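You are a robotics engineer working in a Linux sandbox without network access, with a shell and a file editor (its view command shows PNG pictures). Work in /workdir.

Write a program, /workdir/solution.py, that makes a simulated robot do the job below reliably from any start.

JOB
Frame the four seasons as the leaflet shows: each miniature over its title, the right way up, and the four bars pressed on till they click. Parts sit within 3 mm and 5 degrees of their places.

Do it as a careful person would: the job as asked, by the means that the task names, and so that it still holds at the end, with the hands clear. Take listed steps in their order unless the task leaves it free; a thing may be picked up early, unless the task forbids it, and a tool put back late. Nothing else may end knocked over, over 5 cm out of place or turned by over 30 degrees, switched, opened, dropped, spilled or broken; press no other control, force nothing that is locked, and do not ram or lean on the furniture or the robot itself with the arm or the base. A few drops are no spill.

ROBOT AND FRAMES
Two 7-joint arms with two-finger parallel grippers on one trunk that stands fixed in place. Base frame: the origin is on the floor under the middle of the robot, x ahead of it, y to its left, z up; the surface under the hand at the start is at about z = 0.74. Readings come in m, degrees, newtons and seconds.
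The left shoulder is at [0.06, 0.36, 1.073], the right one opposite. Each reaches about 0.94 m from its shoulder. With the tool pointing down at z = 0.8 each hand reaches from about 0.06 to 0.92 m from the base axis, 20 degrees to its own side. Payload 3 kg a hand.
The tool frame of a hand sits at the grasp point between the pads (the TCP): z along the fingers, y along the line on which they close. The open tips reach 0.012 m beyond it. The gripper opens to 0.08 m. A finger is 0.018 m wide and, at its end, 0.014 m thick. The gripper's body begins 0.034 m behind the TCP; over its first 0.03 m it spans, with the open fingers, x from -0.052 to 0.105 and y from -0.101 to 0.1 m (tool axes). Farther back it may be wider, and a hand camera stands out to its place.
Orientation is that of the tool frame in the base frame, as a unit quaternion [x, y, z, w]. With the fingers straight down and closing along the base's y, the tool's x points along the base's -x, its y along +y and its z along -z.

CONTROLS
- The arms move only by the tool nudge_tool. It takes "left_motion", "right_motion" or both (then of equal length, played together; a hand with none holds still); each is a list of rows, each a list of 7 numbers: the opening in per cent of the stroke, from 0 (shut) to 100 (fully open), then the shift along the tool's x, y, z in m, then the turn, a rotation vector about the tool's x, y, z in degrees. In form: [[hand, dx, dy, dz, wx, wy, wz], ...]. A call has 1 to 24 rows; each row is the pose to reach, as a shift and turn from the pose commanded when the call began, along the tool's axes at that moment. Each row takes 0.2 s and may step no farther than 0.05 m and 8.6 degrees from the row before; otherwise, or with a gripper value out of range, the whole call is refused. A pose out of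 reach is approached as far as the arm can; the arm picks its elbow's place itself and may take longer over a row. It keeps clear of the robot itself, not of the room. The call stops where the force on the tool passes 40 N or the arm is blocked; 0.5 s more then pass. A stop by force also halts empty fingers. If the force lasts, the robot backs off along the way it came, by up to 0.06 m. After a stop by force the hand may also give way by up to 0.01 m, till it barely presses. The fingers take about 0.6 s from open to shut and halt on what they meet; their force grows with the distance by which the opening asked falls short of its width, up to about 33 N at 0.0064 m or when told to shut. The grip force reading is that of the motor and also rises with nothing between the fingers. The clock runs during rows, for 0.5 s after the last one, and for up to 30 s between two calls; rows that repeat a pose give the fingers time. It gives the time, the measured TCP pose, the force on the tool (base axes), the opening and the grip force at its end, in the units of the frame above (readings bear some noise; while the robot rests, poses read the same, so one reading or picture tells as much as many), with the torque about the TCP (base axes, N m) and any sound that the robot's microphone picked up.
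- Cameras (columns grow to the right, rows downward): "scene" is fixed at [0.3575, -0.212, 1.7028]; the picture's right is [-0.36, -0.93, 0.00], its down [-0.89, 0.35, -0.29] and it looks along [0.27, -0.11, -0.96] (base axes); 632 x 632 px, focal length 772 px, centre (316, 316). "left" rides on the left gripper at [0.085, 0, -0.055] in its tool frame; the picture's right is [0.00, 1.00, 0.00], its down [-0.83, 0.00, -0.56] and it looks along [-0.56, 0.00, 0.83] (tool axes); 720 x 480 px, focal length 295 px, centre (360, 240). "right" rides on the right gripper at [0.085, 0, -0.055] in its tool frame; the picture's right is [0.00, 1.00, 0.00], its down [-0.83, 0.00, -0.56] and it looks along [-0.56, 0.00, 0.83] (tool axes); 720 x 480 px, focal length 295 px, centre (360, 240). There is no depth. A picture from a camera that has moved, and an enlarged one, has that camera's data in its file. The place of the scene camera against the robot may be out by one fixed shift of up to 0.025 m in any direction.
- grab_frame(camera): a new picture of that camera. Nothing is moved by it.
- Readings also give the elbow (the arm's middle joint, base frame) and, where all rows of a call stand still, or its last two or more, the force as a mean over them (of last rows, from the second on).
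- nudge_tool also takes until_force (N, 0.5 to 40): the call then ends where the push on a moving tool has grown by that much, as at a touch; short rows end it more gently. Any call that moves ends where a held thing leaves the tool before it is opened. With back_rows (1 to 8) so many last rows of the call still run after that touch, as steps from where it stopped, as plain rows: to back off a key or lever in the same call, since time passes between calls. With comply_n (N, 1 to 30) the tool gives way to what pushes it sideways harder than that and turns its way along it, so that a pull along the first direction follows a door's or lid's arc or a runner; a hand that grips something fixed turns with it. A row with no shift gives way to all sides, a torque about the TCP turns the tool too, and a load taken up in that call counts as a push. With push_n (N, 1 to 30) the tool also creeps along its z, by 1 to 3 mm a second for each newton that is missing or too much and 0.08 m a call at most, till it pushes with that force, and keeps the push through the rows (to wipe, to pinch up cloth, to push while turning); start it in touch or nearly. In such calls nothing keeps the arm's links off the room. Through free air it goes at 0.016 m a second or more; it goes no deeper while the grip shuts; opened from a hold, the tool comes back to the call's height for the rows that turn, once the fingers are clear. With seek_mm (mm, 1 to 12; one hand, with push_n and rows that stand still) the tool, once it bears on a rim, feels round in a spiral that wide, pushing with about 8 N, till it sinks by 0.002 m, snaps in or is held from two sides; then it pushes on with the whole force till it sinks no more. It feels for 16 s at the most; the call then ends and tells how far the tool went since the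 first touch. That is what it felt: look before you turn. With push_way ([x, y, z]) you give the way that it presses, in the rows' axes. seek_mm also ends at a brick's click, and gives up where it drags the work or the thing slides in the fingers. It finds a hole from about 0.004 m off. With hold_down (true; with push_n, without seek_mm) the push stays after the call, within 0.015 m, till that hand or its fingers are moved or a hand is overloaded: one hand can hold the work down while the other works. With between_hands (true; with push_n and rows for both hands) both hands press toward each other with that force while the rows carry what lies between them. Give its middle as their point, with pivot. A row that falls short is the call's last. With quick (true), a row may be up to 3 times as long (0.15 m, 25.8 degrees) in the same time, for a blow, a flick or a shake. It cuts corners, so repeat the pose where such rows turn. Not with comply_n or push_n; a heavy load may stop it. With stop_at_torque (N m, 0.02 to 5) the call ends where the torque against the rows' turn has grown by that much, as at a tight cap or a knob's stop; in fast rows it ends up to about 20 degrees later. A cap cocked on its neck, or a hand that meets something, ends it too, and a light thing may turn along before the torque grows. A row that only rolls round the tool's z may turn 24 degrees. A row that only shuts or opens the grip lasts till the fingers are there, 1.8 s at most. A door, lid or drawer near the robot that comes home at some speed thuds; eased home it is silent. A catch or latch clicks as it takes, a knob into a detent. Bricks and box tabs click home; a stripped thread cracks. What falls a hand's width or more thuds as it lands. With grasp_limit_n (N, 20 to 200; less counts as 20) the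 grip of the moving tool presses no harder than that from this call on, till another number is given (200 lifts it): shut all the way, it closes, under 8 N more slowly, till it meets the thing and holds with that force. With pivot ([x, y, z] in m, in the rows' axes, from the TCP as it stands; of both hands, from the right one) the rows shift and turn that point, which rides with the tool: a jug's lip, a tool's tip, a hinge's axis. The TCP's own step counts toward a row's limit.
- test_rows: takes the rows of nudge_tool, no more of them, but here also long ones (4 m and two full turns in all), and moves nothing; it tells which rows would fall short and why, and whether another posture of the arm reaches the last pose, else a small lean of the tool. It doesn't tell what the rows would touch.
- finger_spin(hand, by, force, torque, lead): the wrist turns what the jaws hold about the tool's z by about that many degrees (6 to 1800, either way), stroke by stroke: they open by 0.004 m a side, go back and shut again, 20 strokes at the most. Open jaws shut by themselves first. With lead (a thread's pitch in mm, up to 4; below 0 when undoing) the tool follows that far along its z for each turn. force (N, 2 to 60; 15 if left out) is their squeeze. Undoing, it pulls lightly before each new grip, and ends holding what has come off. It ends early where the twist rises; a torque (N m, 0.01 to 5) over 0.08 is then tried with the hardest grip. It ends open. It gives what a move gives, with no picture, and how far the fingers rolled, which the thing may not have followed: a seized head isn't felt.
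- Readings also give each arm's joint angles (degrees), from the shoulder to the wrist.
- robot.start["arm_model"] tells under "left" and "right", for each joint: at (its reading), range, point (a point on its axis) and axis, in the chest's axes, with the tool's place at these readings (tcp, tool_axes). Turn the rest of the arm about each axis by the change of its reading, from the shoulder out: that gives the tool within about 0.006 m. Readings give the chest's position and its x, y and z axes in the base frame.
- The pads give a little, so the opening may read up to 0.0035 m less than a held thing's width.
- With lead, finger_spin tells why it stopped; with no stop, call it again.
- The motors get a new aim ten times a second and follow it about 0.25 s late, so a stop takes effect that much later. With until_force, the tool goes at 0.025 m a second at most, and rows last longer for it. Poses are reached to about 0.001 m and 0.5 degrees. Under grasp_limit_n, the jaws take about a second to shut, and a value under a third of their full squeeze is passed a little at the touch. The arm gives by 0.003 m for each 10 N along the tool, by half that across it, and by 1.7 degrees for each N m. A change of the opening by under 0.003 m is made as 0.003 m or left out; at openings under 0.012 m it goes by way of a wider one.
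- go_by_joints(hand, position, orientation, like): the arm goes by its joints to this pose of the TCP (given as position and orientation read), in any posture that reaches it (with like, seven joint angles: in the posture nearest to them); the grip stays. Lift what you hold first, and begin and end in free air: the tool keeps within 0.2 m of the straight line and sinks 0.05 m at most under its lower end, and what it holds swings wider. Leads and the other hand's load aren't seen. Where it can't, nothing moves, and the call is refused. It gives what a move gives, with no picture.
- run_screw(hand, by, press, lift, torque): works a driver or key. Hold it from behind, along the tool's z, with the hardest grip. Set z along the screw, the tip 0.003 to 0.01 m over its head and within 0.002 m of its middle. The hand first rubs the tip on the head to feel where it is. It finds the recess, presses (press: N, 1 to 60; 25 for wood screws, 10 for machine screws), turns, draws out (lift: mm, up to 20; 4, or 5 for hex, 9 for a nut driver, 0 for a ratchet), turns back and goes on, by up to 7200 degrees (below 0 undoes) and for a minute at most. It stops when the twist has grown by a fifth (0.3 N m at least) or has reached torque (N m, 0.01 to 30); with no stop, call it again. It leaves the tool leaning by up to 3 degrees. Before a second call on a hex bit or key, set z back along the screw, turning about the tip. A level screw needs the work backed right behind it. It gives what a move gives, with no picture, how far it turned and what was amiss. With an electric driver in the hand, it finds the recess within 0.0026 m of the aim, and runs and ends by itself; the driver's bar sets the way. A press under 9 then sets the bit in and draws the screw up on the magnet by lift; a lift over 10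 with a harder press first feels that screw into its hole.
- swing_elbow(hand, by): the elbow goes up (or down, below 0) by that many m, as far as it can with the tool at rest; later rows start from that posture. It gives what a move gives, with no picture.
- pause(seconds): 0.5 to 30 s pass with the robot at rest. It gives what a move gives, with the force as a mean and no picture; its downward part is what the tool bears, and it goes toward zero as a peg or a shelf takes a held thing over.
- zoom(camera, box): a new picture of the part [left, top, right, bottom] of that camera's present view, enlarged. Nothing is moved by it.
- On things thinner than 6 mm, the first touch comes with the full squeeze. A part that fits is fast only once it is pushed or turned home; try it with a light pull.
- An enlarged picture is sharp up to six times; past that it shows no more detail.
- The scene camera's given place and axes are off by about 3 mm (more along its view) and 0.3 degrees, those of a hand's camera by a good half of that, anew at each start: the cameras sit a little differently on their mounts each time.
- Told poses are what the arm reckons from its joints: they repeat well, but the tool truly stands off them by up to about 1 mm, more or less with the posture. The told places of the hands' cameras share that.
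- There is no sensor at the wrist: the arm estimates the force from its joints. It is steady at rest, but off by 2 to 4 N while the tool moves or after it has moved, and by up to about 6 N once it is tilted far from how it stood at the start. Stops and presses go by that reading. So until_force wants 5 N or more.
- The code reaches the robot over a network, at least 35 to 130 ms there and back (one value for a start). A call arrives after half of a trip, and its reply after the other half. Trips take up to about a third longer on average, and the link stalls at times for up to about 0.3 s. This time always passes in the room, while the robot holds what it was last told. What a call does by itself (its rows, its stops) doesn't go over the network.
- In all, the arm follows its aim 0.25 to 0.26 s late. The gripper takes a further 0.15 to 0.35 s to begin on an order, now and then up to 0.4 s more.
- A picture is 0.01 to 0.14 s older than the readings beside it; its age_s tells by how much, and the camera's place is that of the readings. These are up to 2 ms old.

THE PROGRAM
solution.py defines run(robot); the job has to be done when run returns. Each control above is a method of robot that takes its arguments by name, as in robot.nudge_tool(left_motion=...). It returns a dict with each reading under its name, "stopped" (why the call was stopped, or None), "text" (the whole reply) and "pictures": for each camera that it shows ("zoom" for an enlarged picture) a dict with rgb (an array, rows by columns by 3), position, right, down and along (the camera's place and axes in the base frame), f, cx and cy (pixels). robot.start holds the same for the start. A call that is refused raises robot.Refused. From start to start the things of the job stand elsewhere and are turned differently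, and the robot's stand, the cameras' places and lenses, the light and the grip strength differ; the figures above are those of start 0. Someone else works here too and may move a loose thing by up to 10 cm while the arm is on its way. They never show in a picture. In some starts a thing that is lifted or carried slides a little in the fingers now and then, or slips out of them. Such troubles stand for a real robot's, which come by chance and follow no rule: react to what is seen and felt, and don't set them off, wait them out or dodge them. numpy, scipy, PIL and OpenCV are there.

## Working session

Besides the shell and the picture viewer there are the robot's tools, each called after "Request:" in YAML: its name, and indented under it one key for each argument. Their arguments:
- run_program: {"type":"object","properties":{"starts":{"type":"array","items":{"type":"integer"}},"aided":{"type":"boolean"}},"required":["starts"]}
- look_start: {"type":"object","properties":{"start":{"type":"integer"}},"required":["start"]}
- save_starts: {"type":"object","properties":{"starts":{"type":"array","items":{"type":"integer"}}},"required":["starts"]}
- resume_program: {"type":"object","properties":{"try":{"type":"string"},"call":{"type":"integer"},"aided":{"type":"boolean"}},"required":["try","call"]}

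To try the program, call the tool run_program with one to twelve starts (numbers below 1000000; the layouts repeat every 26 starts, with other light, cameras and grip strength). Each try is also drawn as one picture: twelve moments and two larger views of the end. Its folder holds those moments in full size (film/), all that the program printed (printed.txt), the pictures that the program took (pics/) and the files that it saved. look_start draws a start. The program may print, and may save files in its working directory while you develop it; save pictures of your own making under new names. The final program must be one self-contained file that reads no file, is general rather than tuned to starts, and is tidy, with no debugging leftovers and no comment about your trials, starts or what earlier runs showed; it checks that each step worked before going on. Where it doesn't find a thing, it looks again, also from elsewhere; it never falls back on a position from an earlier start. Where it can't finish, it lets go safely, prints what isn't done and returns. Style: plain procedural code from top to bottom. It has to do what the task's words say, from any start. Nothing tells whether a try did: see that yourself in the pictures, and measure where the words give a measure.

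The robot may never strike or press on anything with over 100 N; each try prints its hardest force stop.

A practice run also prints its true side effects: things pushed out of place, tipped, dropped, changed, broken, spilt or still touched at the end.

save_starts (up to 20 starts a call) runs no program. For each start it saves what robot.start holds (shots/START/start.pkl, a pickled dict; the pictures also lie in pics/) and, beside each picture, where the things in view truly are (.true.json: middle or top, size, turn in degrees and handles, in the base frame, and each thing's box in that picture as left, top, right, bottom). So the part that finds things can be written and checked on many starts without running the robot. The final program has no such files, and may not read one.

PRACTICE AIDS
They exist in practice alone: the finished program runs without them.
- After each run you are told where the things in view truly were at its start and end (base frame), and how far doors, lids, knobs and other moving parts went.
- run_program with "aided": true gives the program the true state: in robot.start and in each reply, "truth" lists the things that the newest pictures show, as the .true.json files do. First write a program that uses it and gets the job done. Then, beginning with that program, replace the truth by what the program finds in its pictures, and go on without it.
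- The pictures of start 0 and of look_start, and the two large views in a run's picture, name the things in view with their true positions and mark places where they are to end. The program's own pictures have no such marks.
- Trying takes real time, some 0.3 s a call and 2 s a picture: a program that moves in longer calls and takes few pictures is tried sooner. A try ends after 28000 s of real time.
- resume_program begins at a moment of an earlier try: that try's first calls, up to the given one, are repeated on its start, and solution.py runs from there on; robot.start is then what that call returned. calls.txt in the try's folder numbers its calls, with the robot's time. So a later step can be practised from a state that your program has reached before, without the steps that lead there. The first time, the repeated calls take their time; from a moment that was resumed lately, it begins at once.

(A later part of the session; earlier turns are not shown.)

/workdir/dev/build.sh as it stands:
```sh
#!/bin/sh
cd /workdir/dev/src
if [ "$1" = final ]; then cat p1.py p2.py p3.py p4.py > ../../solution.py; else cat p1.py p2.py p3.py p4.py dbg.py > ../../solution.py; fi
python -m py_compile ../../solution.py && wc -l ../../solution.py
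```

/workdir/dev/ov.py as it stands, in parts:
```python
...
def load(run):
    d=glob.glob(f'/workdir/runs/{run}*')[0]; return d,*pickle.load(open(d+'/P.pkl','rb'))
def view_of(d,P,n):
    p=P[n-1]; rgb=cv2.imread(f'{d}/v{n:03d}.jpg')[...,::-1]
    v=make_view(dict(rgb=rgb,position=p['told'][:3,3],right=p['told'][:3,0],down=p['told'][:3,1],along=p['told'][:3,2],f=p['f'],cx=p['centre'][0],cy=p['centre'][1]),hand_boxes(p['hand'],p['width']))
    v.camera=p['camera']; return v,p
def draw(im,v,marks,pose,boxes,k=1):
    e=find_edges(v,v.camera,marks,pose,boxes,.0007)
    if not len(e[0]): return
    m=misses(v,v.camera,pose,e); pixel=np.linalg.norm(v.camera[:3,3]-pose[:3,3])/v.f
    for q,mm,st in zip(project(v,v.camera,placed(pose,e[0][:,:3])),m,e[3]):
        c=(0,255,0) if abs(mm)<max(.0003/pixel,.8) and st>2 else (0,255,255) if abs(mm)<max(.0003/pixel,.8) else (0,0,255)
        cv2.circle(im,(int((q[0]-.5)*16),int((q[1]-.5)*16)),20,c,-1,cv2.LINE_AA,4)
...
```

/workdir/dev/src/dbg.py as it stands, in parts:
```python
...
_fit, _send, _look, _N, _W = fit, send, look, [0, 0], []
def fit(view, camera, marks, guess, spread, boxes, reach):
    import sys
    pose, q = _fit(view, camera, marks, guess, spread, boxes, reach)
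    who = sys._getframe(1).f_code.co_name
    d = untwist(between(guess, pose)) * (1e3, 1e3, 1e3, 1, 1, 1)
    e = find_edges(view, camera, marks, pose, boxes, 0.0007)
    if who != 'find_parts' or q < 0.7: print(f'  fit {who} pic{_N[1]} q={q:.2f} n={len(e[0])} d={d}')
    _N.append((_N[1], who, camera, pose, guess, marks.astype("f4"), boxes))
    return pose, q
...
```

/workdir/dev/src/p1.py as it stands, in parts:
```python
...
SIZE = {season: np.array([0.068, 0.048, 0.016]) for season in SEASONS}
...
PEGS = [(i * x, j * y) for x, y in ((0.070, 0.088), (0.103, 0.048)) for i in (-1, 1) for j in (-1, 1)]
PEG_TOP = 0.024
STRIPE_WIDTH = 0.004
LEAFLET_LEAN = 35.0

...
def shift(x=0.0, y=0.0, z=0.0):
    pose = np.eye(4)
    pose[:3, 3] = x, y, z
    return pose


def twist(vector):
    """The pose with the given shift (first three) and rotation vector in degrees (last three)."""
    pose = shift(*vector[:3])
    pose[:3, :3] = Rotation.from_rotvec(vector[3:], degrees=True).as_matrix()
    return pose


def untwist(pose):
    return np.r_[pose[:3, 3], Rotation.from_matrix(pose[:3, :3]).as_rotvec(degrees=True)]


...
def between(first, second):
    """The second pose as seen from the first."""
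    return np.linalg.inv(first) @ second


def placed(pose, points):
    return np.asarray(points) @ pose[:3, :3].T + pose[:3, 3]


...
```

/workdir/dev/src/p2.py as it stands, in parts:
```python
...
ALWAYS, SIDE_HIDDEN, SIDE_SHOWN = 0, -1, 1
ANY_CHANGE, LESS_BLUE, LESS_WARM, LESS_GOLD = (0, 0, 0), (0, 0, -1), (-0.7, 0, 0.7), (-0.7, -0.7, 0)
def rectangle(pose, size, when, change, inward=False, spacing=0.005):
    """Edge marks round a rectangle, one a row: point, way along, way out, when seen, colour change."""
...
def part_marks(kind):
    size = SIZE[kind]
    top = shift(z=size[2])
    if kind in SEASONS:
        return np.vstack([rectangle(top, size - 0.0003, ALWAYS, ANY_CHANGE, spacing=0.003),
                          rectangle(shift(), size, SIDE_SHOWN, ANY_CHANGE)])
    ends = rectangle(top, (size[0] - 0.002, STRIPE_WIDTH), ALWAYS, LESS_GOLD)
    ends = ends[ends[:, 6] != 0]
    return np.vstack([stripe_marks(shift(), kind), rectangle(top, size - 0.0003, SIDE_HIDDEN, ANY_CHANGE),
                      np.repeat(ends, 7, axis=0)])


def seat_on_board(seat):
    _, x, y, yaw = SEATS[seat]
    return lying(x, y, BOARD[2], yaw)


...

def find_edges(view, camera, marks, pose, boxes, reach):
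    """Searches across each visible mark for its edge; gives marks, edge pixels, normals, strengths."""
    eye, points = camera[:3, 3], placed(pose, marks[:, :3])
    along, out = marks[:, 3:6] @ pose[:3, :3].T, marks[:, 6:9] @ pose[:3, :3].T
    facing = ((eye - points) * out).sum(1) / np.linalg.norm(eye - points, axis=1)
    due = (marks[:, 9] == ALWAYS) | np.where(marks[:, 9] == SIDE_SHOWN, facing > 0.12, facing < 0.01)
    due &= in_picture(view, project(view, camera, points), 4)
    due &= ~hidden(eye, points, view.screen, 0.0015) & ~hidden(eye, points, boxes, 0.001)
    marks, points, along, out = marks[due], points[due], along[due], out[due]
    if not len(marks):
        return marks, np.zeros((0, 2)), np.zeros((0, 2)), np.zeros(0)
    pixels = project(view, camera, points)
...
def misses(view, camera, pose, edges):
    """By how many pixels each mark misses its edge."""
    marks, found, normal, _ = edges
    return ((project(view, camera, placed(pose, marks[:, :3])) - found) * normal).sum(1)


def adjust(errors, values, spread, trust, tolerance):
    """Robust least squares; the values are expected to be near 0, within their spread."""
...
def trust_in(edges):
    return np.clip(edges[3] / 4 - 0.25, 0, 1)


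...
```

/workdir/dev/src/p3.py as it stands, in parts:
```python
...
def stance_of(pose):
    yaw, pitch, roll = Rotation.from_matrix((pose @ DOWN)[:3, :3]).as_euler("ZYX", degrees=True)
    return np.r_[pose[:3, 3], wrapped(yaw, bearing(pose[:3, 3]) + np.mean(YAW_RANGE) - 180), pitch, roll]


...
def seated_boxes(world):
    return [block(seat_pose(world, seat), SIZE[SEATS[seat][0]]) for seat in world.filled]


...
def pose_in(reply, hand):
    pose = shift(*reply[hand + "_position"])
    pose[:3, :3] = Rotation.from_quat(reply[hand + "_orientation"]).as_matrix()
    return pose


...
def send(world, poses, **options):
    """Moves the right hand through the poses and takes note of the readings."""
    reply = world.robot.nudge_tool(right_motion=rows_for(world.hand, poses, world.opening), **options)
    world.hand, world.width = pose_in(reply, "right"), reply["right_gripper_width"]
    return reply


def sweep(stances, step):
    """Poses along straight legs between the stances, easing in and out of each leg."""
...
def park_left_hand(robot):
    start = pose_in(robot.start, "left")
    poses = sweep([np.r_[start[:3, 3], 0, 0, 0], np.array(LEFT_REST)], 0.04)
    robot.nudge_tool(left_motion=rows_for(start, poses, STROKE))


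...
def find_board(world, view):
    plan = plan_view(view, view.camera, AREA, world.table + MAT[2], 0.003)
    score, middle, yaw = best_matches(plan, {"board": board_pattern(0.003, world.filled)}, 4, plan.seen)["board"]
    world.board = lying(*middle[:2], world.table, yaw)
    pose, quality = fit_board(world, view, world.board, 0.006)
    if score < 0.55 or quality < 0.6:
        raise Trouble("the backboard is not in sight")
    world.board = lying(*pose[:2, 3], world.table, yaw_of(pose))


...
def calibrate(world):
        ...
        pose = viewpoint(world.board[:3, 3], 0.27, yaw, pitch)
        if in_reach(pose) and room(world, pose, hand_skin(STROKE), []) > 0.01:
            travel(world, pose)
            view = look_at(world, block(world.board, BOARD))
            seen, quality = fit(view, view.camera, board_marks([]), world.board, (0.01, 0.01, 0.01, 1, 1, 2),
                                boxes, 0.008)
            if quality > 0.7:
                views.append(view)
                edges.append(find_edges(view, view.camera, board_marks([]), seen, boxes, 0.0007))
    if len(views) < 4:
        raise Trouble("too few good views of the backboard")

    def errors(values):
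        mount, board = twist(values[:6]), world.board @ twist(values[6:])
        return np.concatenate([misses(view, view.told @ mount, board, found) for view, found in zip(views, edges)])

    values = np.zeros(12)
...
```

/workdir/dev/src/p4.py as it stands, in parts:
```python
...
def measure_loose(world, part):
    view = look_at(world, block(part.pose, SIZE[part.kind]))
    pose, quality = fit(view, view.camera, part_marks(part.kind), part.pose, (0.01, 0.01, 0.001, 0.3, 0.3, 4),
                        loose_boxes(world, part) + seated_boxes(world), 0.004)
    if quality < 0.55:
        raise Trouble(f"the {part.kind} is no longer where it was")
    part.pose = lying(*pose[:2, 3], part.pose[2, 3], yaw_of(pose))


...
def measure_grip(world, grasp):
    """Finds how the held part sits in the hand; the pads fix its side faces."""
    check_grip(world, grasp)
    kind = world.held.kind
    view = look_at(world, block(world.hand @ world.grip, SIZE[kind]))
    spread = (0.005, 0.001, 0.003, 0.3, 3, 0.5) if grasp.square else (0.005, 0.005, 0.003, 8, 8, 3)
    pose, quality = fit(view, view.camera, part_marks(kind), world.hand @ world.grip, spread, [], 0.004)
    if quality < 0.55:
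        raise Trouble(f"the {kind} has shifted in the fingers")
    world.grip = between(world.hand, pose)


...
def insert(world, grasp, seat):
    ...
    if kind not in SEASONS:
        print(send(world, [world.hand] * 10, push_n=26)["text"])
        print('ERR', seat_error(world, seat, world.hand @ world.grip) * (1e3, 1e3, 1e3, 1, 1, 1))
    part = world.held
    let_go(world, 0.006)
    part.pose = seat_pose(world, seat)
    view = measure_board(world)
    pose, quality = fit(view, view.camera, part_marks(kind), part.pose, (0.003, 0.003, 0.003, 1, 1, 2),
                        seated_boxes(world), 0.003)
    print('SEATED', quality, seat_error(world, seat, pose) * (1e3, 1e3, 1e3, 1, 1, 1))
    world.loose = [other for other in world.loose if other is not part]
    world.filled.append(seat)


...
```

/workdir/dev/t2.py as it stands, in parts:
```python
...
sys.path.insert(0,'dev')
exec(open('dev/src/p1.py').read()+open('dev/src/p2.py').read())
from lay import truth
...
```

View /workdir/dev/a.png

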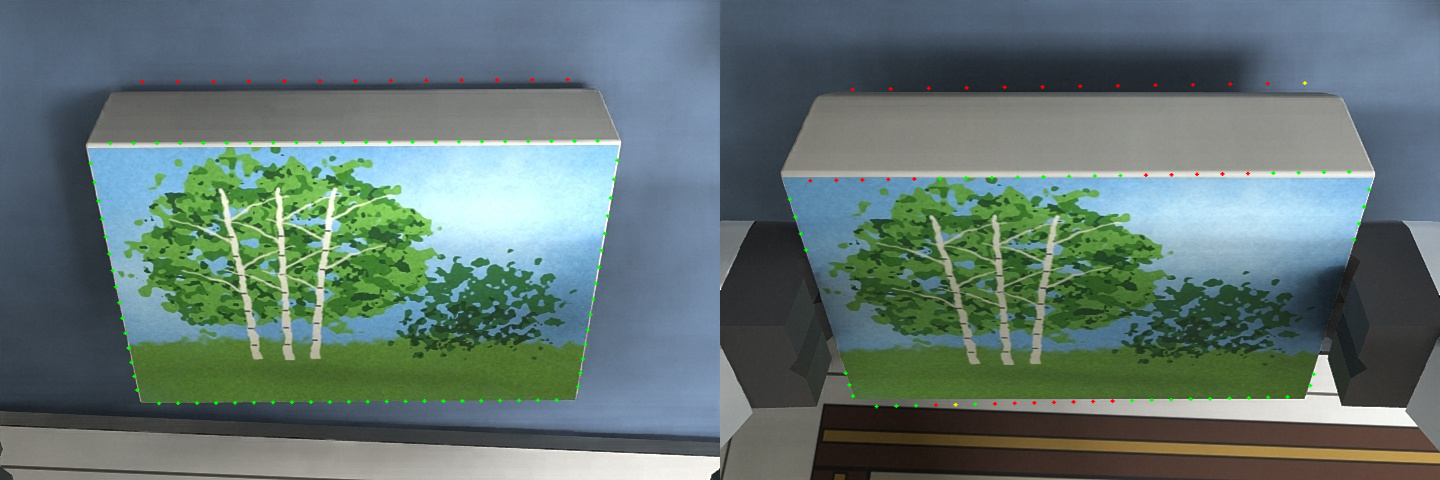

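```bash
cd /workdir && python - <<'E'
exec(open('/workdir/dev/ov.py').read().split("if __name__")[0])
d,P,F=load('008'); size=SIZE['summer']
for n in (9,10):
    v,p=view_of(d,P,n); guess=[f for f in F if f[0]==n][0][4]
    for inset in (.0003,.0006,.001):
      for c in (.0015,.002,.0025):
        m=np.vstack([rectangle(shift(z=size[2]), size - inset, ALWAYS, ANY_CHANGE, spacing=0.003),rectangle(shift(z=c), size, SIDE_SHOWN, ANY_CHANGE)])
        pose,q=fit(v,v.camera,m,guess,(.005,.005,.003,.3,.3,3),[],.002)
        e=find_edges(v,v.camera,m,pose,[],.0007); r=misses(v,v.camera,pose,e)
        print(n,inset,c,'q%.2f'%q,'med %.2f'%np.median(abs(r)),'low %.2f'%np.median(r[e[0][:,9]==1]),untwist(between(guess,pose))*(1e3,1e3,1e3,1,1,1),'z %.4f'%pose[2,3])
im=cv2.imread(d+'/v010.jpg'); cv2.imwrite('dev/a.png',np.hstack([cv2.resize(im[70:230,40:200],None,fx=4,fy=4),cv2.resize(im[300:460,60:220],None,fx=4,fy=4)]))
E
```

```text
9 0.0003 0.0015 q0.85 med 0.51 low -1.41 [-1.08  0.22  0.19 -0.39  0.24 -0.32] z 0.7405
9 0.0003 0.002 q0.85 med 0.67 low 2.80 [-1.08  0.15  0.15 -0.42  0.25 -0.32] z 0.7405
9 0.0003 0.0025 q1.00 med 0.52 low 1.30 [-1.07  0.23  0.2  -0.38  0.24 -0.3 ] z 0.7406
9 0.0006 0.0015 q0.95 med 0.26 low -0.29 [-1.06  0.77  0.75 -0.4   0.22 -0.33] z 0.7411
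9 0.0006 0.002 q0.85 med 0.63 low 3.88 [-1.06  0.56  0.61 -0.51  0.24 -0.32] z 0.7410
9 0.0006 0.0025 q0.90 med 0.67 low 2.08 [-1.07  0.55  0.6  -0.51  0.24 -0.31] z 0.7410
9 0.001 0.0015 q1.00 med 0.44 low 0.69 [-1.04  1.17  1.28 -0.6   0.22 -0.28] z 0.7416
9 0.001 0.002 q0.89 med 0.40 low -0.92 [-1.04  1.2   1.29 -0.58  0.22 -0.35] z 0.7416
9 0.001 0.0025 q0.85 med 0.68 low 3.39 [-1.05  1.05  1.19 -0.65  0.24 -0.31] z 0.7415
10 0.0003 0.0015 q0.84 med 0.78 low 0.21 [-0.26 -0.22  0.06 -0.01  0.25  0.43] z 0.7526
10 0.0003 0.002 q0.78 med 1.00 low -0.59 [-0.21  0.06  0.17 -0.08  0.31  0.64] z 0.7527
10 0.0003 0.0025 q0.74 med 1.18 low -1.34 [-0.19  0.21  0.23 -0.1   0.27  0.76] z 0.7528
10 0.0006 0.0015 q0.84 med 0.64 low 0.67 [-0.27  0.03  0.27 -0.05  0.2   0.38] z 0.7528
10 0.0006 0.002 q0.78 med 1.02 low -0.22 [-0.23  0.32  0.39 -0.1   0.29  0.58] z 0.7529
10 0.0006 0.0025 q0.71 med 1.14 low -1.19 [-0.19  0.57  0.5  -0.13  0.26  0.74] z 0.7530
10 0.001 0.0015 q0.75 med 0.97 low 1.57 [-0.27  0.36  0.58 -0.27  0.41  0.32] z 0.7531
10 0.001 0.002 q0.84 med 0.73 low 0.21 [-0.25  0.7   0.7  -0.13  0.22  0.44] z 0.7532
10 0.001 0.0025 q0.77 med 1.03 low -0.55 [-0.19  0.99  0.82 -0.21  0.26  0.69] z 0.7533
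```

View /workdir/dev/a.png

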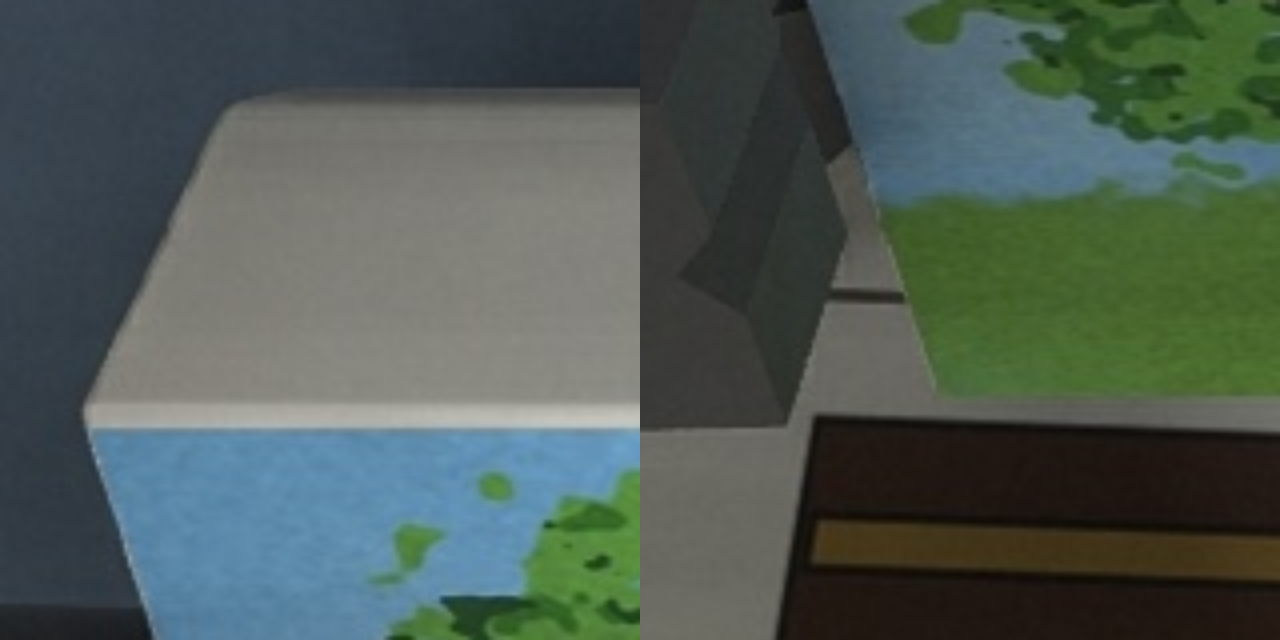

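```bash
cd /workdir && python - <<'E'
import re
s=open('dev/src/p2.py').read()
s=s.replace("""rectangle(top, size - 0.0003, ALWAYS, ANY_CHANGE, spacing=0.003),
                          rectangle(shift(), size, SIDE_SHOWN, ANY_CHANGE)])""","""rectangle(top, size - 0.0005, ALWAYS, ANY_CHANGE, spacing=0.003),
                          rectangle(shift(z=CHAMFER), size, SIDE_SHOWN, ANY_CHANGE)])""")
a=s.index("def fit(")
s=s[:a]+'''def settle(view, marks, guess, spread, boxes, reach):
    """Moves the guessed pose onto the edges; gives the pose and the share of marks that agree."""
    values, spread = np.zeros(6), np.array(spread, float)
    pixel = np.linalg.norm(view.camera[:3, 3] - guess[:3, 3]) / view.f
    for radius in [reach, reach] + [r for r in (0.004, 0.002, 0.001) if r < reach] + [0.0007]:
        edges = find_edges(view, marks, guess @ twist(values), boxes, radius)
        if len(edges[0]) < 15:
            return guess, 0.0
        values = adjust(lambda v: misses(view, view.camera, guess @ twist(v), edges), values, spread,
                        trust_in(edges), max(radius / pixel, 1.2))
    pose = guess @ twist(values)
    agree = (abs(misses(view, view.camera, pose, edges)) < max(0.0004 / pixel, 0.8)) & (edges[3] > 2)
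    lengthwise = abs(edges[0][:, 3:6] @ marks[0, 3:6]) > 0.7
    return pose, np.mean([agree[group].mean() for group in (lengthwise, ~lengthwise) if group.sum() > 3])


def fit(view, marks, guess, spread, boxes, reach):
    """The best pose from searches of growing width round the guess, with its quality."""
    results = []
    for width in (0.001, 0.002, 0.004, 0.008, 0.016):
        if width <= reach and all(quality < 0.93 for _, quality in results):
            results.append(settle(view, marks, guess, spread, boxes, width))
    return max(results, key=lambda result: result[1])


'''
s=s.replace("def find_edges(view, camera, marks, pose, boxes, reach):","def find_edges(view, marks, pose, boxes, reach):").replace("""    eye, points = camera[:3, 3], placed(pose, marks[:, :3])
""","""    camera = view.camera
    eye, points = camera[:3, 3], placed(pose, marks[:, :3])
""")
s=s.replace('''def seat_on_board(seat):''','''def moved_marks(pose, marks):
    return np.hstack([placed(pose, marks[:, :3]), marks[:, 3:6] @ pose[:3, :3].T,
                      marks[:, 6:9] @ pose[:3, :3].T, marks[:, 9:]])


def seat_on_board(seat):''')
open('dev/src/p2.py','w').write(s)
s=open('dev/src/p1.py').read()
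s=s.replace("PEG_TOP = 0.024\n","PEG_TOP = 0.024\nCHAMFER = 0.002\n")
open('dev/src/p1.py','w').write(s)
for f in ('p3','p4'):
    s=open(f'dev/src/{f}.py').read()
    s=s.replace("fit(view, view.camera, ","fit(view, ").replace("find_edges(view, view.camera, ","find_edges(view, ")
    s=s.replace("world.board, 0.006)","world.board, 0.008)")
    s=s.replace('''    spread = (0.005, 0.001, 0.003, 0.3, 3, 0.5) if grasp.square else (0.005, 0.005, 0.003, 8, 8, 3)
    pose, quality = fit(view, part_marks(kind), world.hand @ world.grip, spread, [], 0.004)
''','''    spread = (0.005, 0.001, 0.003, 0.3, 3, 0.5) if grasp.square else (0.005, 0.005, 0.003, 8, 8, 8)
    pose, quality = fit(view, moved_marks(world.grip, part_marks(kind)), world.hand, spread, [], 0.016)
''').replace("    world.grip = between(world.hand, pose)\n","    world.grip = between(world.hand, pose) @ world.grip\n")
    s=s.replace("seated_boxes(world), 0.003)","seated_boxes(world), 0.004)")
    open(f'dev/src/{f}.py','w').write(s)
s=open('dev/src/dbg.py').read()
s=s.replace("fit(view, camera, marks","fit(view, marks").replace("find_edges(view, camera, ","find_edges(view, ").replace("who, camera, pose","who, view.camera, pose")
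open('dev/src/dbg.py','w').write(s)
s=open('dev/ov.py').read().replace("find_edges(v,v.camera,","find_edges(v,").replace(".0003/pixel",".0004/pixel"); open('dev/ov.py','w').write(s)
E
dev/build.sh
```

```text
1077 ../../solution.py
```

Request:
run_program:
  starts: [10]

```text
start 10: the program ran to its end; ended at 69 s after 29 calls; force stops 0; side effects: fr summer is still touched; picture: runs/009_start10/film.png
truly, at the start (base frame, m): frame backboard middle [0.665, -0.2, 0.752], turned -90.0 degrees; autumn miniature middle [0.451, -0.276, 0.748], turned -178.0 degrees; winter miniature middle [0.65, -0.384, 0.748], turned -157.0 degrees; spring miniature middle [0.756, -0.413, 0.748], turned -110.0 degrees; summer miniature middle [0.836, -0.372, 0.748], turned 94.0 degrees; long frame bar middle [0.794, -0.202, 0.752], turned -92.0 degrees; short frame bar middle [0.679, -0.038, 0.752], turned -87.0 degrees; long frame bar middle [0.836, -0.137, 0.752], turned -90.0 degrees; short frame bar middle [0.536, 0.051, 0.752], turned 88.0 degrees; rinsing grid middle [0.615, 0.112, 0.767], turned 90.0 degrees; yellow rinsing cup middle [0.615, 0.195, 0.762], turned 90.0 degrees; rinsing grid middle [0.703, 0.112, 0.767], turned 90.0 degrees; blue rinsing cup middle [0.703, 0.195, 0.762], turned 90.0 degrees; rinsing grid middle [0.791, 0.112, 0.767], turned 90.0 degrees; red rinsing cup middle [0.791, 0.195, 0.762], turned 90.0 degrees; brush washer base middle [0.675, 0.35, 0.758], turned -90.0 degrees
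truly, at the end (base frame, m): frame backboard middle [0.665, -0.2, 0.752], turned -90.0 degrees; autumn miniature middle [0.451, -0.276, 0.748], turned -178.0 degrees; winter miniature middle [0.65, -0.384, 0.748], turned -157.0 degrees; spring miniature middle [0.756, -0.413, 0.748], turned -110.0 degrees; summer miniature middle [0.778, -0.312, 0.789], turned 172.0 degrees; long frame bar middle [0.794, -0.202, 0.752], turned -92.0 degrees; short frame bar middle [0.679, -0.038, 0.752], turned -87.0 degrees; long frame bar middle [0.836, -0.137, 0.752], turned -90.0 degrees; short frame bar middle [0.536, 0.051, 0.752], turned 88.0 degrees; frame leaflet middle [0.98, -0.231, 0.873], turned -91.0 degrees; yellow rinsing cup middle [0.615, 0.195, 0.762], turned 90.0 degrees; rinsing grid middle [0.791, 0.112, 0.767], turned 90.0 degrees; brush washer base middle [0.675, 0.35, 0.758], turned -90.0 degrees; rinsing grid middle [0.703, 0.112, 0.767], turned 90.0 degrees; red ringed brush middle [0.67, 0.483, 0.761], turned -90.0 degrees; yellow ringed brush middle [0.67, 0.514, 0.761], turned -90.0 degrees
ot 0.890 front 0.348 clutter 1738 sum(0.840,-0.374,0.7400,93) spr(0.761,-0.414,0.7400,-110) win(0.654,-0.387,0.7400,-157) aut(0.456,-0.278,0.7400,-179) lon(0.840,-0.138,0.7400,90) lon(0.799,-0.204,0.7400,-92) sho(0.540,0.050,0.7400,-2) sho(0.683,-0.039,0.7400,3)
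  fit calibrate pic2 q=1.00 n=330 d=[ 0.95 -3.86 -0.16  0.07 -0.26 -0.04]
  fit calibrate pic3 q=1.00 n=362 d=[-0.63 -0.86 -0.12  0.26 -0.01 -0.04]
  fit calibrate pic4 q=1.00 n=289 d=[-0.74 -1.21  0.96  0.32  0.02 -0.06]
  fit calibrate pic5 q=1.00 n=370 d=[-4.18 -1.96 -0.47  0.03  0.22 -0.03]
  fit calibrate pic6 q=0.99 n=316 d=[-4.4  -2.91  0.83 -0.05  0.34 -0.06]
  fit calibrate pic7 q=1.00 n=388 d=[-3.14 -5.86 -0.58 -0.26 -0.02 -0.04]
calibrate [1.1s] mount [ 1.3  -0.54 -0.72  0.31  0.08 -0.01] table 0.7401
  fit fit_board pic8 q=1.00 n=289 d=[-0.74  0.33  0.6  -0.03 -0.03  2.07]
  fit find_parts pic8 q=0.48 n=113 d=[-1.38  2.52  0.06 -0.02 -0.    0.18]
survey [5.8s] board (0.665,-0.200,0.7401,-90) wall -0.534 foot 0.886 front 0.336 clutter 1671 sum(0.836,-0.372,0.7401,93) spr(0.756,-0.412,0.7401,-110) win(0.650,-0.384,0.7401,-157) aut(0.452,-0.276,0.7401,-178) lon(0.795,-0.202,0.7401,88) lon(0.836,-0.137,0.7401,-90) sho(0.874,-0.350,0.7401,89) sho(0.536,0.052,0.7401,-2) sho(0.679,-0.037,0.7401,3)
  fit measure_loose pic9 q=0.89 n=87 d=[-0.71 -0.04  0.54 -0.5   0.19  0.13]
  fit measure_grip pic10 q=0.96 n=69 d=[ 0.37 -0.04 -0.43  0.28 -0.28 -0.34]
pick [0.1s] summer w=0.0672 stance [ 0.84 -0.37  0.77  3.03 -0.31  0.28] grip [ 0.64 -0.07 -0.7   0.62 -0.04 -0.71]
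  t=68.5 stopped=stopped in row 16 (right hand): the arm was blocked (forearm on something outside); the commanded pose is now the measured one ['the right forearm leant on something, up to 36 N', 'hardest press of base, trunk or arm so far: 32 N', 'stops so far: 1', 'stopped in row 16 (right hand): the arm was blocked (forearm on something outside); the commanded pose is now the measured one'] F=[1.1, -0.4, -1.9] w=0.0672
world, hand_for(0.030))
    ~~~~~~^^^^^^^^^^^^^^^^^^^^^^^^
  File "solution.py", line 632, in travel
    follow(world, [start, *leg, end], 0.025 if world.held else 0.04)
    ~~~~~~^^^^^^^^^^^^^^^^^^^^^^^^^^^^^^^^^^^^^^^^^^^^^^^^^^^^^^^^^^
  File "solution.py", line 582, in follow
    raise Trouble(f"a move was stopped: {stopped}")
<run_path>.Trouble: a move was stopped: stopped in row 16 (right hand): the arm was blocked (forearm on something outside); the commanded pose is now the measured one

END filled [] cpu 14
```

View /workdir/runs/009_start10/film.png

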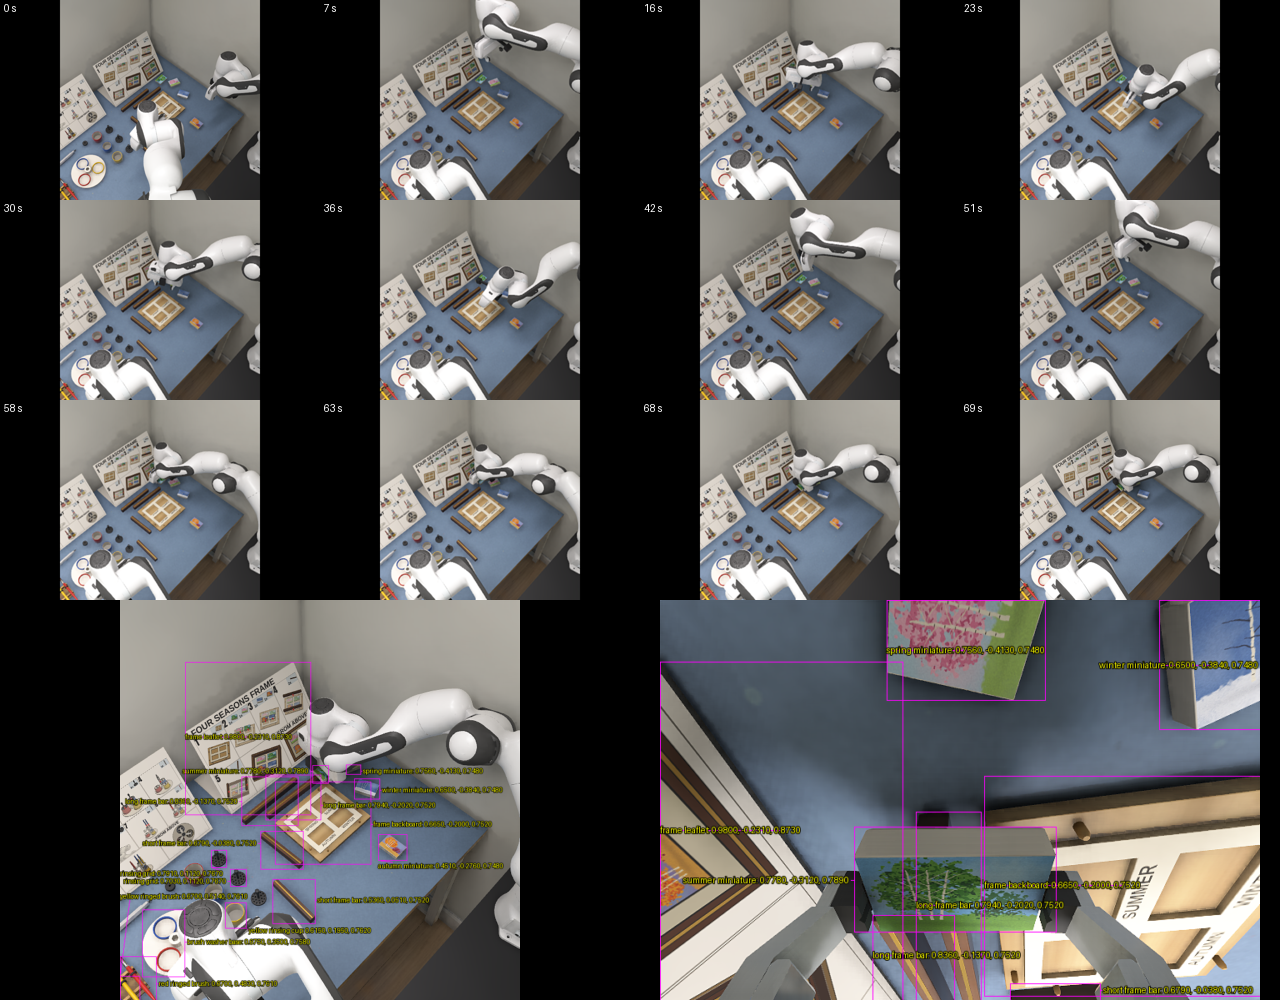

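```bash
cd /workdir && cat runs/009_start10/calls.txt | tail -32 | tr '\n' ';'; cat runs/004_start0/printed.txt | head -9; cat runs/006_start0/printed.txt | head -5; ls runs/006_start0 runs/009_start10/film
```

```text
1 2.4 s nudge_tool;2 3.8 s nudge_tool;3 7.0 s nudge_tool;4 7.1 s zoom;5 16.5 s nudge_tool;6 16.6 s zoom;7 20.4 s nudge_tool;8 20.5 s zoom;9 23.0 s nudge_tool;10 23.1 s zoom;11 27.2 s nudge_tool;12 27.3 s zoom;13 30.1 s nudge_tool;14 30.2 s zoom;15 34.2 s nudge_tool;16 34.4 s zoom;17 36.1 s nudge_tool;18 41.5 s nudge_tool;19 43.7 s nudge_tool;20 43.8 s zoom;21 51.0 s nudge_tool;22 55.4 s nudge_tool;23 55.5 s zoom;24 57.6 s nudge_tool;25 60.6 s nudge_tool;26 62.6 s nudge_tool;27 64.6 s nudge_tool;28 64.7 s zoom;29 68.5 s nudge_tool;[0.6598, -0.2403, 0.9197] [0.0, 40.2, 12.9, 80.7, -2.3, 89.7, 12.6] None
[0.5305, -0.2398, 0.8602] [0.2, 11.8, 13.4, 140.2, -5.6, 28.7, 18.2] None
[0.6001, -0.2807, 0.8797] [-15.5, 17.9, 23.5, 128.2, -11.9, 35.6, -73.3] None
[0.5994, -0.2006, 0.9197] [6.6, 21.6, 18.7, 113.5, -37.6, 65.2, -42.9] None
[0.6497, -0.2403, 0.8793] [-23.1, 29.4, 35.9, 115.1, -25.1, 43.1, -141.7] None
[0.55, -0.2402, 0.9207] [-13.8, 4.1, 21.8, 144.6, -73.3, 10.6, -91.8] None
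[0.5996, -0.2801, 0.9196] [-14.0, 12.7, 22.4, 127.8, -7.6, 40.4, -46.5] None
[0.6001, -0.1997, 0.8798] [9.7, 19.0, 6.7, 124.4, -3.5, 36.9, 78.9] None
{'stopped': None, 'text': 'right hand would fall short: row 2 (row 2: the arm is stretched; short by 0.047 m and 0.0 degrees; no clear posture reaches the last pose from here)', 'right hand would fall short': 'row 2 (row 2: the arm is stretched; short by 0.047 m and 0.0 degrees; no clear posture reaches the last pose from here)', 'truth': [{'name': 'frame backboard', 'centre': [0.601, -0.242, 0.752], 'size': [0.224, 0.194, 0.024], 'yaw': -93.0, 'tilt': 0, 'foot_top_z': [0.74, 0.764]}, {'name': 'autumn miniature', 'centre': [0.44, -0.436, 0.748], 'size': [0.068, 0.048, 0.016], 'yaw': 82.0, 'tilt': 0, 'foot_top_z': [0.74, 0.756]}, {'name': 'winter miniature', 'centre': [0.607, -0.427, 0.748], 'size': [0.068, 0.048, 0.016], 'yaw': -68.0, 'tilt': 0, 'foot_top_z': [0.74, 0.756]}, {'name': 'spring miniature', 'centre': [0.698, -0.424, 0.748], 'size': [0.068, 0.048, 0.016], 'yaw': -92.0, 'tilt': 0, 'foot_top_z': [0.74, 0.756]}, {'name': 'summer miniature', 'centre': [0.743, -0.513, 0.748], 'size': [0.068, 0.048, 0.016], 'yaw': 24.0, 'tilt': 0, 'foot_top_z': [0.74, 0.756]}, {'name': 'long frame bar', 'centre': [0.761, -0.265, 0.752], 'size': [0.224, 0.018, 0.024], 'yaw': -89.0, 'tilt': 0, 'foot_top_z': [0.74, 0.764]}, {'name': 'short frame bar', 'centre': [0.635, -0.079, 0.752], 'size': [0.018, 0.157, 0.024], 'yaw': 95.0, 'tilt': 0, 'foot_top_z': [0.74, 0.764]}, {'name': 'long frame bar', 'centre': [0.8, -0.236, 0.752], 'size': [0.224, 0.018, 0.024], 'yaw': -92.0, 'tilt': 0, 'foot_top_z': [0.74, 0.764]}, {'name': 'short frame bar', 'centre': [0.572, 0.001, 0.752], 'size': [0.018, 0.157, 0.024], 'yaw': -99.0, 'tilt': 0, 'foot_top_z':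 [0.74, 0.764]}, {'name': 'rinsing grid', 'centre': [0.653, 0.062, 0.767], 'size': [0.044, 0.044, 0.054], 'yaw': 90.0, 'tilt': 0, 'foot_top_z': [0.74, 0.794]}, {'name': 'rinsing grid', 'centre': [0.565, 0.062, 0.767], 'size': [0.044, 0.044, 0.054], 'yaw': 90.0, 'tilt': 0, 'foot_top_z': [0.74, 0.794]}, {'name': 'rinsing grid', 'centre': [0.741, 0.062, 0.767], 'size': [0.044, 0.044, 0.054], 'yaw': 90.0, 'tilt': 0, 'foot_top_z': [0.74, 0.794]}, {'name': 'blue rinsing cup', 'centre': [0.653, 0.145, 0.762], 'size': [0.054, 0.054, 0.045], 'yaw': 90.0, 'tilt': 0, 'foot_top_z': [0.74, 0.785]}, {'name': 'yellow rinsing cup', 'centre': [0.565, 0.145, 0.762], 'size': [0.054, 0.054, 0.045], 'yaw': 90.0, 'tilt': 0, 'foot_top_z': [0.74, 0.785]}, {'name': 'frame leaflet', 'centre': [0.934, -0.293, 0.873], 'size': [0.42, 0.193, 0.265], 'yaw': -89.0, 'tilt': 0, 'foot_top_z': [0.74, 1.005]}, {'name': 'red rinsing cup', 'centre': [0.741, 0.145, 0.762], 'size': [0.054, 0.054, 0.045], 'yaw': 90.0, 'tilt': 0, 'foot_top_z': [0.74, 0.785]}], 'pictures': {}}
runs/006_start0:
P.pkl
calls.txt
film
film.png
pics
printed.txt
solution.py

runs/009_start10/film:
00_0s.png
01_7s.png
02_16s.png
03_23s.png
04_30s.png
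05_36s.png
06_42s.png
07_51s.png
08_58s.png
09_63s.png
10_68s.png
11_69s.png
```

```bash
cd /workdir && cat dev/src/p1.py dev/src/p2.py dev/src/p3.py > solution.py && cat >> solution.py <<'E'
def run(robot):
    import pickle
    np.set_printoptions(precision=3,suppress=True)
    w=Record(robot=robot,hand=pose_in(robot.start,'right'),width=.08,opening=.08); L=[]
    park_left_hand(robot)
    def log(tag,r):
        w.hand=pose_in(r,'right'); L.append((tag,r['right_joint angles'],r['right_elbow'],w.hand))
        print(tag,r['time_s'],np.round(stance_of(w.hand),2)[:4],r['right_joint angles'],r['right_elbow'][1:],r['stopped'])
    def go(*s,n=1):
        a=stance_of(w.hand)
        for k in range(n):
            P=sweep([a+(np.array(s)-a)*k/n,a+(np.array(s)-a)*(k+1)/n],.04); log('go',send(w,P+[P[-1]]*2))
    log('start',robot.start)
    go(.6,-.15,.95,0,0,0,n=2); go(.75,-.15,.88,0,0,0)
    go(.75,-.15,.88,180,0,0,n=4); log('still',send(w,[w.hand]*24))
    log('swing',robot.swing_elbow(hand='right',by=.1)); log('still',send(w,[w.hand]*12))
    go(.75,-.15,.88,0,0,0,n=3); go(.75,-.15,.88,-70,0,0); go(.75,-.15,.88,0,0,0)
    q=np.array(L[-1][1]); q[0]+=30; q[2]-=40
    r=robot.go_by_joints(hand='right',position=w.hand[:3,3].tolist(),orientation=Rotation.from_matrix(w.hand[:3,:3]).as_quat().tolist(),like=q.tolist()); log('joints',r); print(q)
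    log('still',send(w,[w.hand]*12))
    go(.75,-.15,.88,180,0,0,n=4); go(.5,-.2,.88,180,0,0,n=2); go(.5,-.2,.88,0,0,0,n=2); go(.75,-.3,.88,0,0,0,n=2)
    log('swing-',robot.swing_elbow(hand='right',by=-.02))
    pickle.dump(L,open('P.pkl','wb'))
E
```

```text
(no output)
```

Request:
run_program:
  starts: [8]

```text
start 8: the program ran to its end; ended at 78 s after 29 calls; force stops 0; side effects: none; picture: runs/010_start8/film.png
truly, at the start (base frame, m): frame backboard middle [0.602, -0.305, 0.752], turned -88.0 degrees; autumn miniature middle [0.424, -0.451, 0.748], turned -37.0 degrees; winter miniature middle [0.604, -0.491, 0.748], turned 14.0 degrees; spring miniature middle [0.687, -0.507, 0.748], turned -86.0 degrees; summer miniature middle [0.786, -0.533, 0.748], turned 113.0 degrees; long frame bar middle [0.735, -0.25, 0.752], turned -87.0 degrees; short frame bar middle [0.603, -0.158, 0.752], turned 85.0 degrees; long frame bar middle [0.792, -0.301, 0.752], turned -82.0 degrees; short frame bar middle [0.646, -0.062, 0.752], turned -73.0 degrees; rinsing grid middle [0.565, 0.012, 0.767], turned 90.0 degrees; rinsing grid middle [0.653, 0.012, 0.767], turned 90.0 degrees; yellow rinsing cup middle [0.565, 0.095, 0.762], turned 90.0 degrees; blue rinsing cup middle [0.653, 0.095, 0.762], turned 90.0 degrees; rinsing grid middle [0.741, 0.012, 0.767], turned 90.0 degrees; red rinsing cup middle [0.741, 0.095, 0.762], turned 90.0 degrees; black thumb nut middle [0.77, 0.165, 0.748], turned 90.0 degrees
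truly, at the end (base frame, m): frame backboard middle [0.602, -0.305, 0.752], turned -88.0 degrees; autumn miniature middle [0.424, -0.451, 0.748], turned -37.0 degrees; winter miniature middle [0.604, -0.491, 0.748], turned 14.0 degrees; spring miniature middle [0.687, -0.507, 0.748], turned -86.0 degrees; summer miniature middle [0.786, -0.533, 0.748], turned 113.0 degrees; long frame bar middle [0.735, -0.25, 0.752], turned -87.0 degrees; short frame bar middle [0.603, -0.158, 0.752], turned 85.0 degrees; long frame bar middle [0.792, -0.301, 0.752], turned -82.0 degrees; short frame bar middle [0.646, -0.062, 0.752], turned -73.0 degrees; frame leaflet middle [0.934, -0.33, 0.873], turned -90.0 degrees; rinsing grid middle [0.741, 0.012, 0.767], turned 90.0 degrees; rinsing grid middle [0.653, 0.012, 0.767], turned 90.0 degrees; rinsing grid middle [0.565, 0.012, 0.767], turned 90.0 degrees; red ringed brush middle [0.62, 0.383, 0.761], turned -90.0 degrees; yellow ringed brush middle [0.62, 0.414, 0.761], turned -90.0 degrees; red rinsing cup middle [0.741, 0.095, 0.762], turned 90.0 degrees
 90.16] [-4.9, 47.2, 28.8, 82.4, -24.6, 57.1, -60.5] [-0.3441, 1.2349] None
go 17.3 [  0.75  -0.15   0.88 135.23] [-9.6, 49.1, 35.5, 82.7, -31.2, 58.0, -102.1] [-0.36, 1.2289] None
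go 19.9 [  0.75  -0.15   0.88 180.11] [-13.9, 52.1, 42.0, 81.8, -37.0, 60.3, -144.6] [-0.3748, 1.2188] None
still 25.3 [  0.75  -0.15   0.88 180.  ] [-13.9, 52.1, 42.0, 81.8, -37.0, 60.3, -144.5] [-0.3748, 1.2188] None
swing 26.6 [  0.75  -0.15   0.88 180.  ] [2.3, 44.7, 18.9, 83.1, -15.7, 54.7, -154.9] [-0.3221, 1.2428] None
still 29.6 [  0.75  -0.15   0.88 180.11] [2.3, 44.7, 18.9, 83.1, -15.8, 54.7, -154.8] [-0.3221, 1.243] None
go 32.7 [  0.75  -0.15   0.88 119.9 ] [10.0, 43.3, 8.8, 83.4, -7.2, 53.9, -99.1] [-0.2999, 1.2468] None
go 35.7 [ 0.75 -0.15  0.88 60.26] [19.5, 42.9, -3.2, 83.5, 2.6, 53.5, -44.6] [-0.273, 1.2482] None
go 38.7 [ 0.75 -0.15  0.88 -0.11] [27.1, 43.5, -13.1, 83.7, 11.2, 53.9, 11.0] [-0.251, 1.2472] None
go 42.0 [  0.75  -0.15   0.88 -70.21] [37.1, 46.4, -26.4, 82.7, 22.4, 56.4, 75.4] [-0.2209, 1.2369] None
go 45.4 [ 0.75 -0.15  0.88  0.11] [27.1, 43.6, -13.1, 83.6, 11.0, 53.9, 10.9] [-0.2509, 1.2461] None
joints 46.9 [ 0.75 -0.15  0.88  0.11] [41.5, 48.2, -32.6, 82.6, 28.3, 57.4, 2.1] [-0.2071, 1.232] None
[ 57.1  43.6 -53.1  83.6  11.   53.9  10.9]
still 49.9 [ 0.75 -0.15  0.88  0.11] [41.4, 48.2, -32.5, 82.6, 28.2, 57.4, 2.2] [-0.2071, 1.232] None
go 52.5 [ 0.75 -0.15  0.88 44.92] [35.0, 45.5, -23.6, 83.4, 20.6, 55.1, -38.9] [-0.227, 1.241] None
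go 55.0 [ 0.75 -0.15  0.88 90.  ] [29.6, 44.1, -16.3, 83.2, 13.6, 54.7, -80.3] [-0.2428, 1.245] None
go 57.6 [  0.75  -0.15   0.88 135.23] [23.9, 43.2, -8.9, 83.5, 7.4, 53.9, -122.3] [-0.2601, 1.2481] None
go 60.2 [  0.75  -0.15   0.88 179.89] [16.7, 42.9, 0.3, 83.6, -0.4, 53.4, -162.7] [-0.2801, 1.2479] None
go 62.2 [  0.62  -0.18   0.88 179.89] [17.8, 23.0, 0.3, 117.7, 0.0, 39.4, -161.9] [-0.2992, 1.3318] None
go 64.2 [  0.5   -0.2    0.88 179.89] [17.7, 6.3, 2.1, 143.6, -0.3, 30.1, -159.8] [-0.3219, 1.3781] None
go 68.2 [ 0.5  -0.2   0.88 90.49] [23.3, 6.2, -3.3, 143.8, 0.2, 29.8, -70.6] [-0.318, 1.3781] None
go 72.2 [ 0.5  -0.2   0.88 -0.11] [28.6, 6.4, -8.5, 143.6, 2.9, 30.2, 17.7] [-0.3148, 1.3779] None
go 74.2 [ 0.63 -0.25  0.88 -0.46] [26.2, 21.1, -15.2, 121.7, 8.6, 38.1, 5.5] [-0.2958, 1.3391] None
go 76.2 [ 0.75 -0.3   0.88  0.11] [16.5, 38.4, -13.7, 92.7, 11.6, 50.1, -1.9] [-0.3048, 1.271] None
swing- 77.5 [ 0.75 -0.3   0.88  0.34] [34.8, 44.4, -36.5, 91.5, 30.9, 54.5, -12.5] [-0.2469, 1.2521] None
```

```bash
cd /workdir && cat runs/010*/printed.txt | head -12
```

```text
start 0.0 [ 0.41 -0.42  1.07  0.23] [-9.4, -34.1, -1.0, 151.7, -0.6, 62.4, -10.2] [-0.3438, 1.381] None
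go 5.2 [ 0.51 -0.29  1.01  0.23] [-2.1, -12.1, 11.3, 141.7, 3.1, 50.2, 6.6] [-0.344, 1.3988] None
go 7.4 [ 0.6  -0.15  0.95 -0.34] [4.8, 14.4, 16.9, 119.4, -5.7, 47.1, 25.4] [-0.323, 1.359] None
go 9.5 [ 0.75 -0.15  0.88  0.23] [7.3, 43.5, 12.4, 83.6, -10.6, 53.9, 22.4] [-0.307, 1.2469] None
go 12.1 [ 0.75 -0.15  0.88 45.03] [1.7, 44.7, 19.8, 83.3, -17.1, 54.8, -19.0] [-0.324, 1.243] None
go 14.7 [ 0.75 -0.15  0.88 90.16] [-4.9, 47.2, 28.8, 82.4, -24.6, 57.1, -60.5] [-0.3441, 1.2349] None
go 17.3 [  0.75  -0.15   0.88 135.23] [-9.6, 49.1, 35.5, 82.7, -31.2, 58.0, -102.1] [-0.36, 1.2289] None
go 19.9 [  0.75  -0.15   0.88 180.11] [-13.9, 52.1, 42.0, 81.8, -37.0, 60.3, -144.6] [-0.3748, 1.2188] None
still 25.3 [  0.75  -0.15   0.88 180.  ] [-13.9, 52.1, 42.0, 81.8, -37.0, 60.3, -144.5] [-0.3748, 1.2188] None
swing 26.6 [  0.75  -0.15   0.88 180.  ] [2.3, 44.7, 18.9, 83.1, -15.7, 54.7, -154.9] [-0.3221, 1.2428] None
still 29.6 [  0.75  -0.15   0.88 180.11] [2.3, 44.7, 18.9, 83.1, -15.8, 54.7, -154.8] [-0.3221, 1.243] None
go 32.7 [  0.75  -0.15   0.88 119.9 ] [10.0, 43.3, 8.8, 83.4, -7.2, 53.9, -99.1] [-0.2999, 1.2468] None
```

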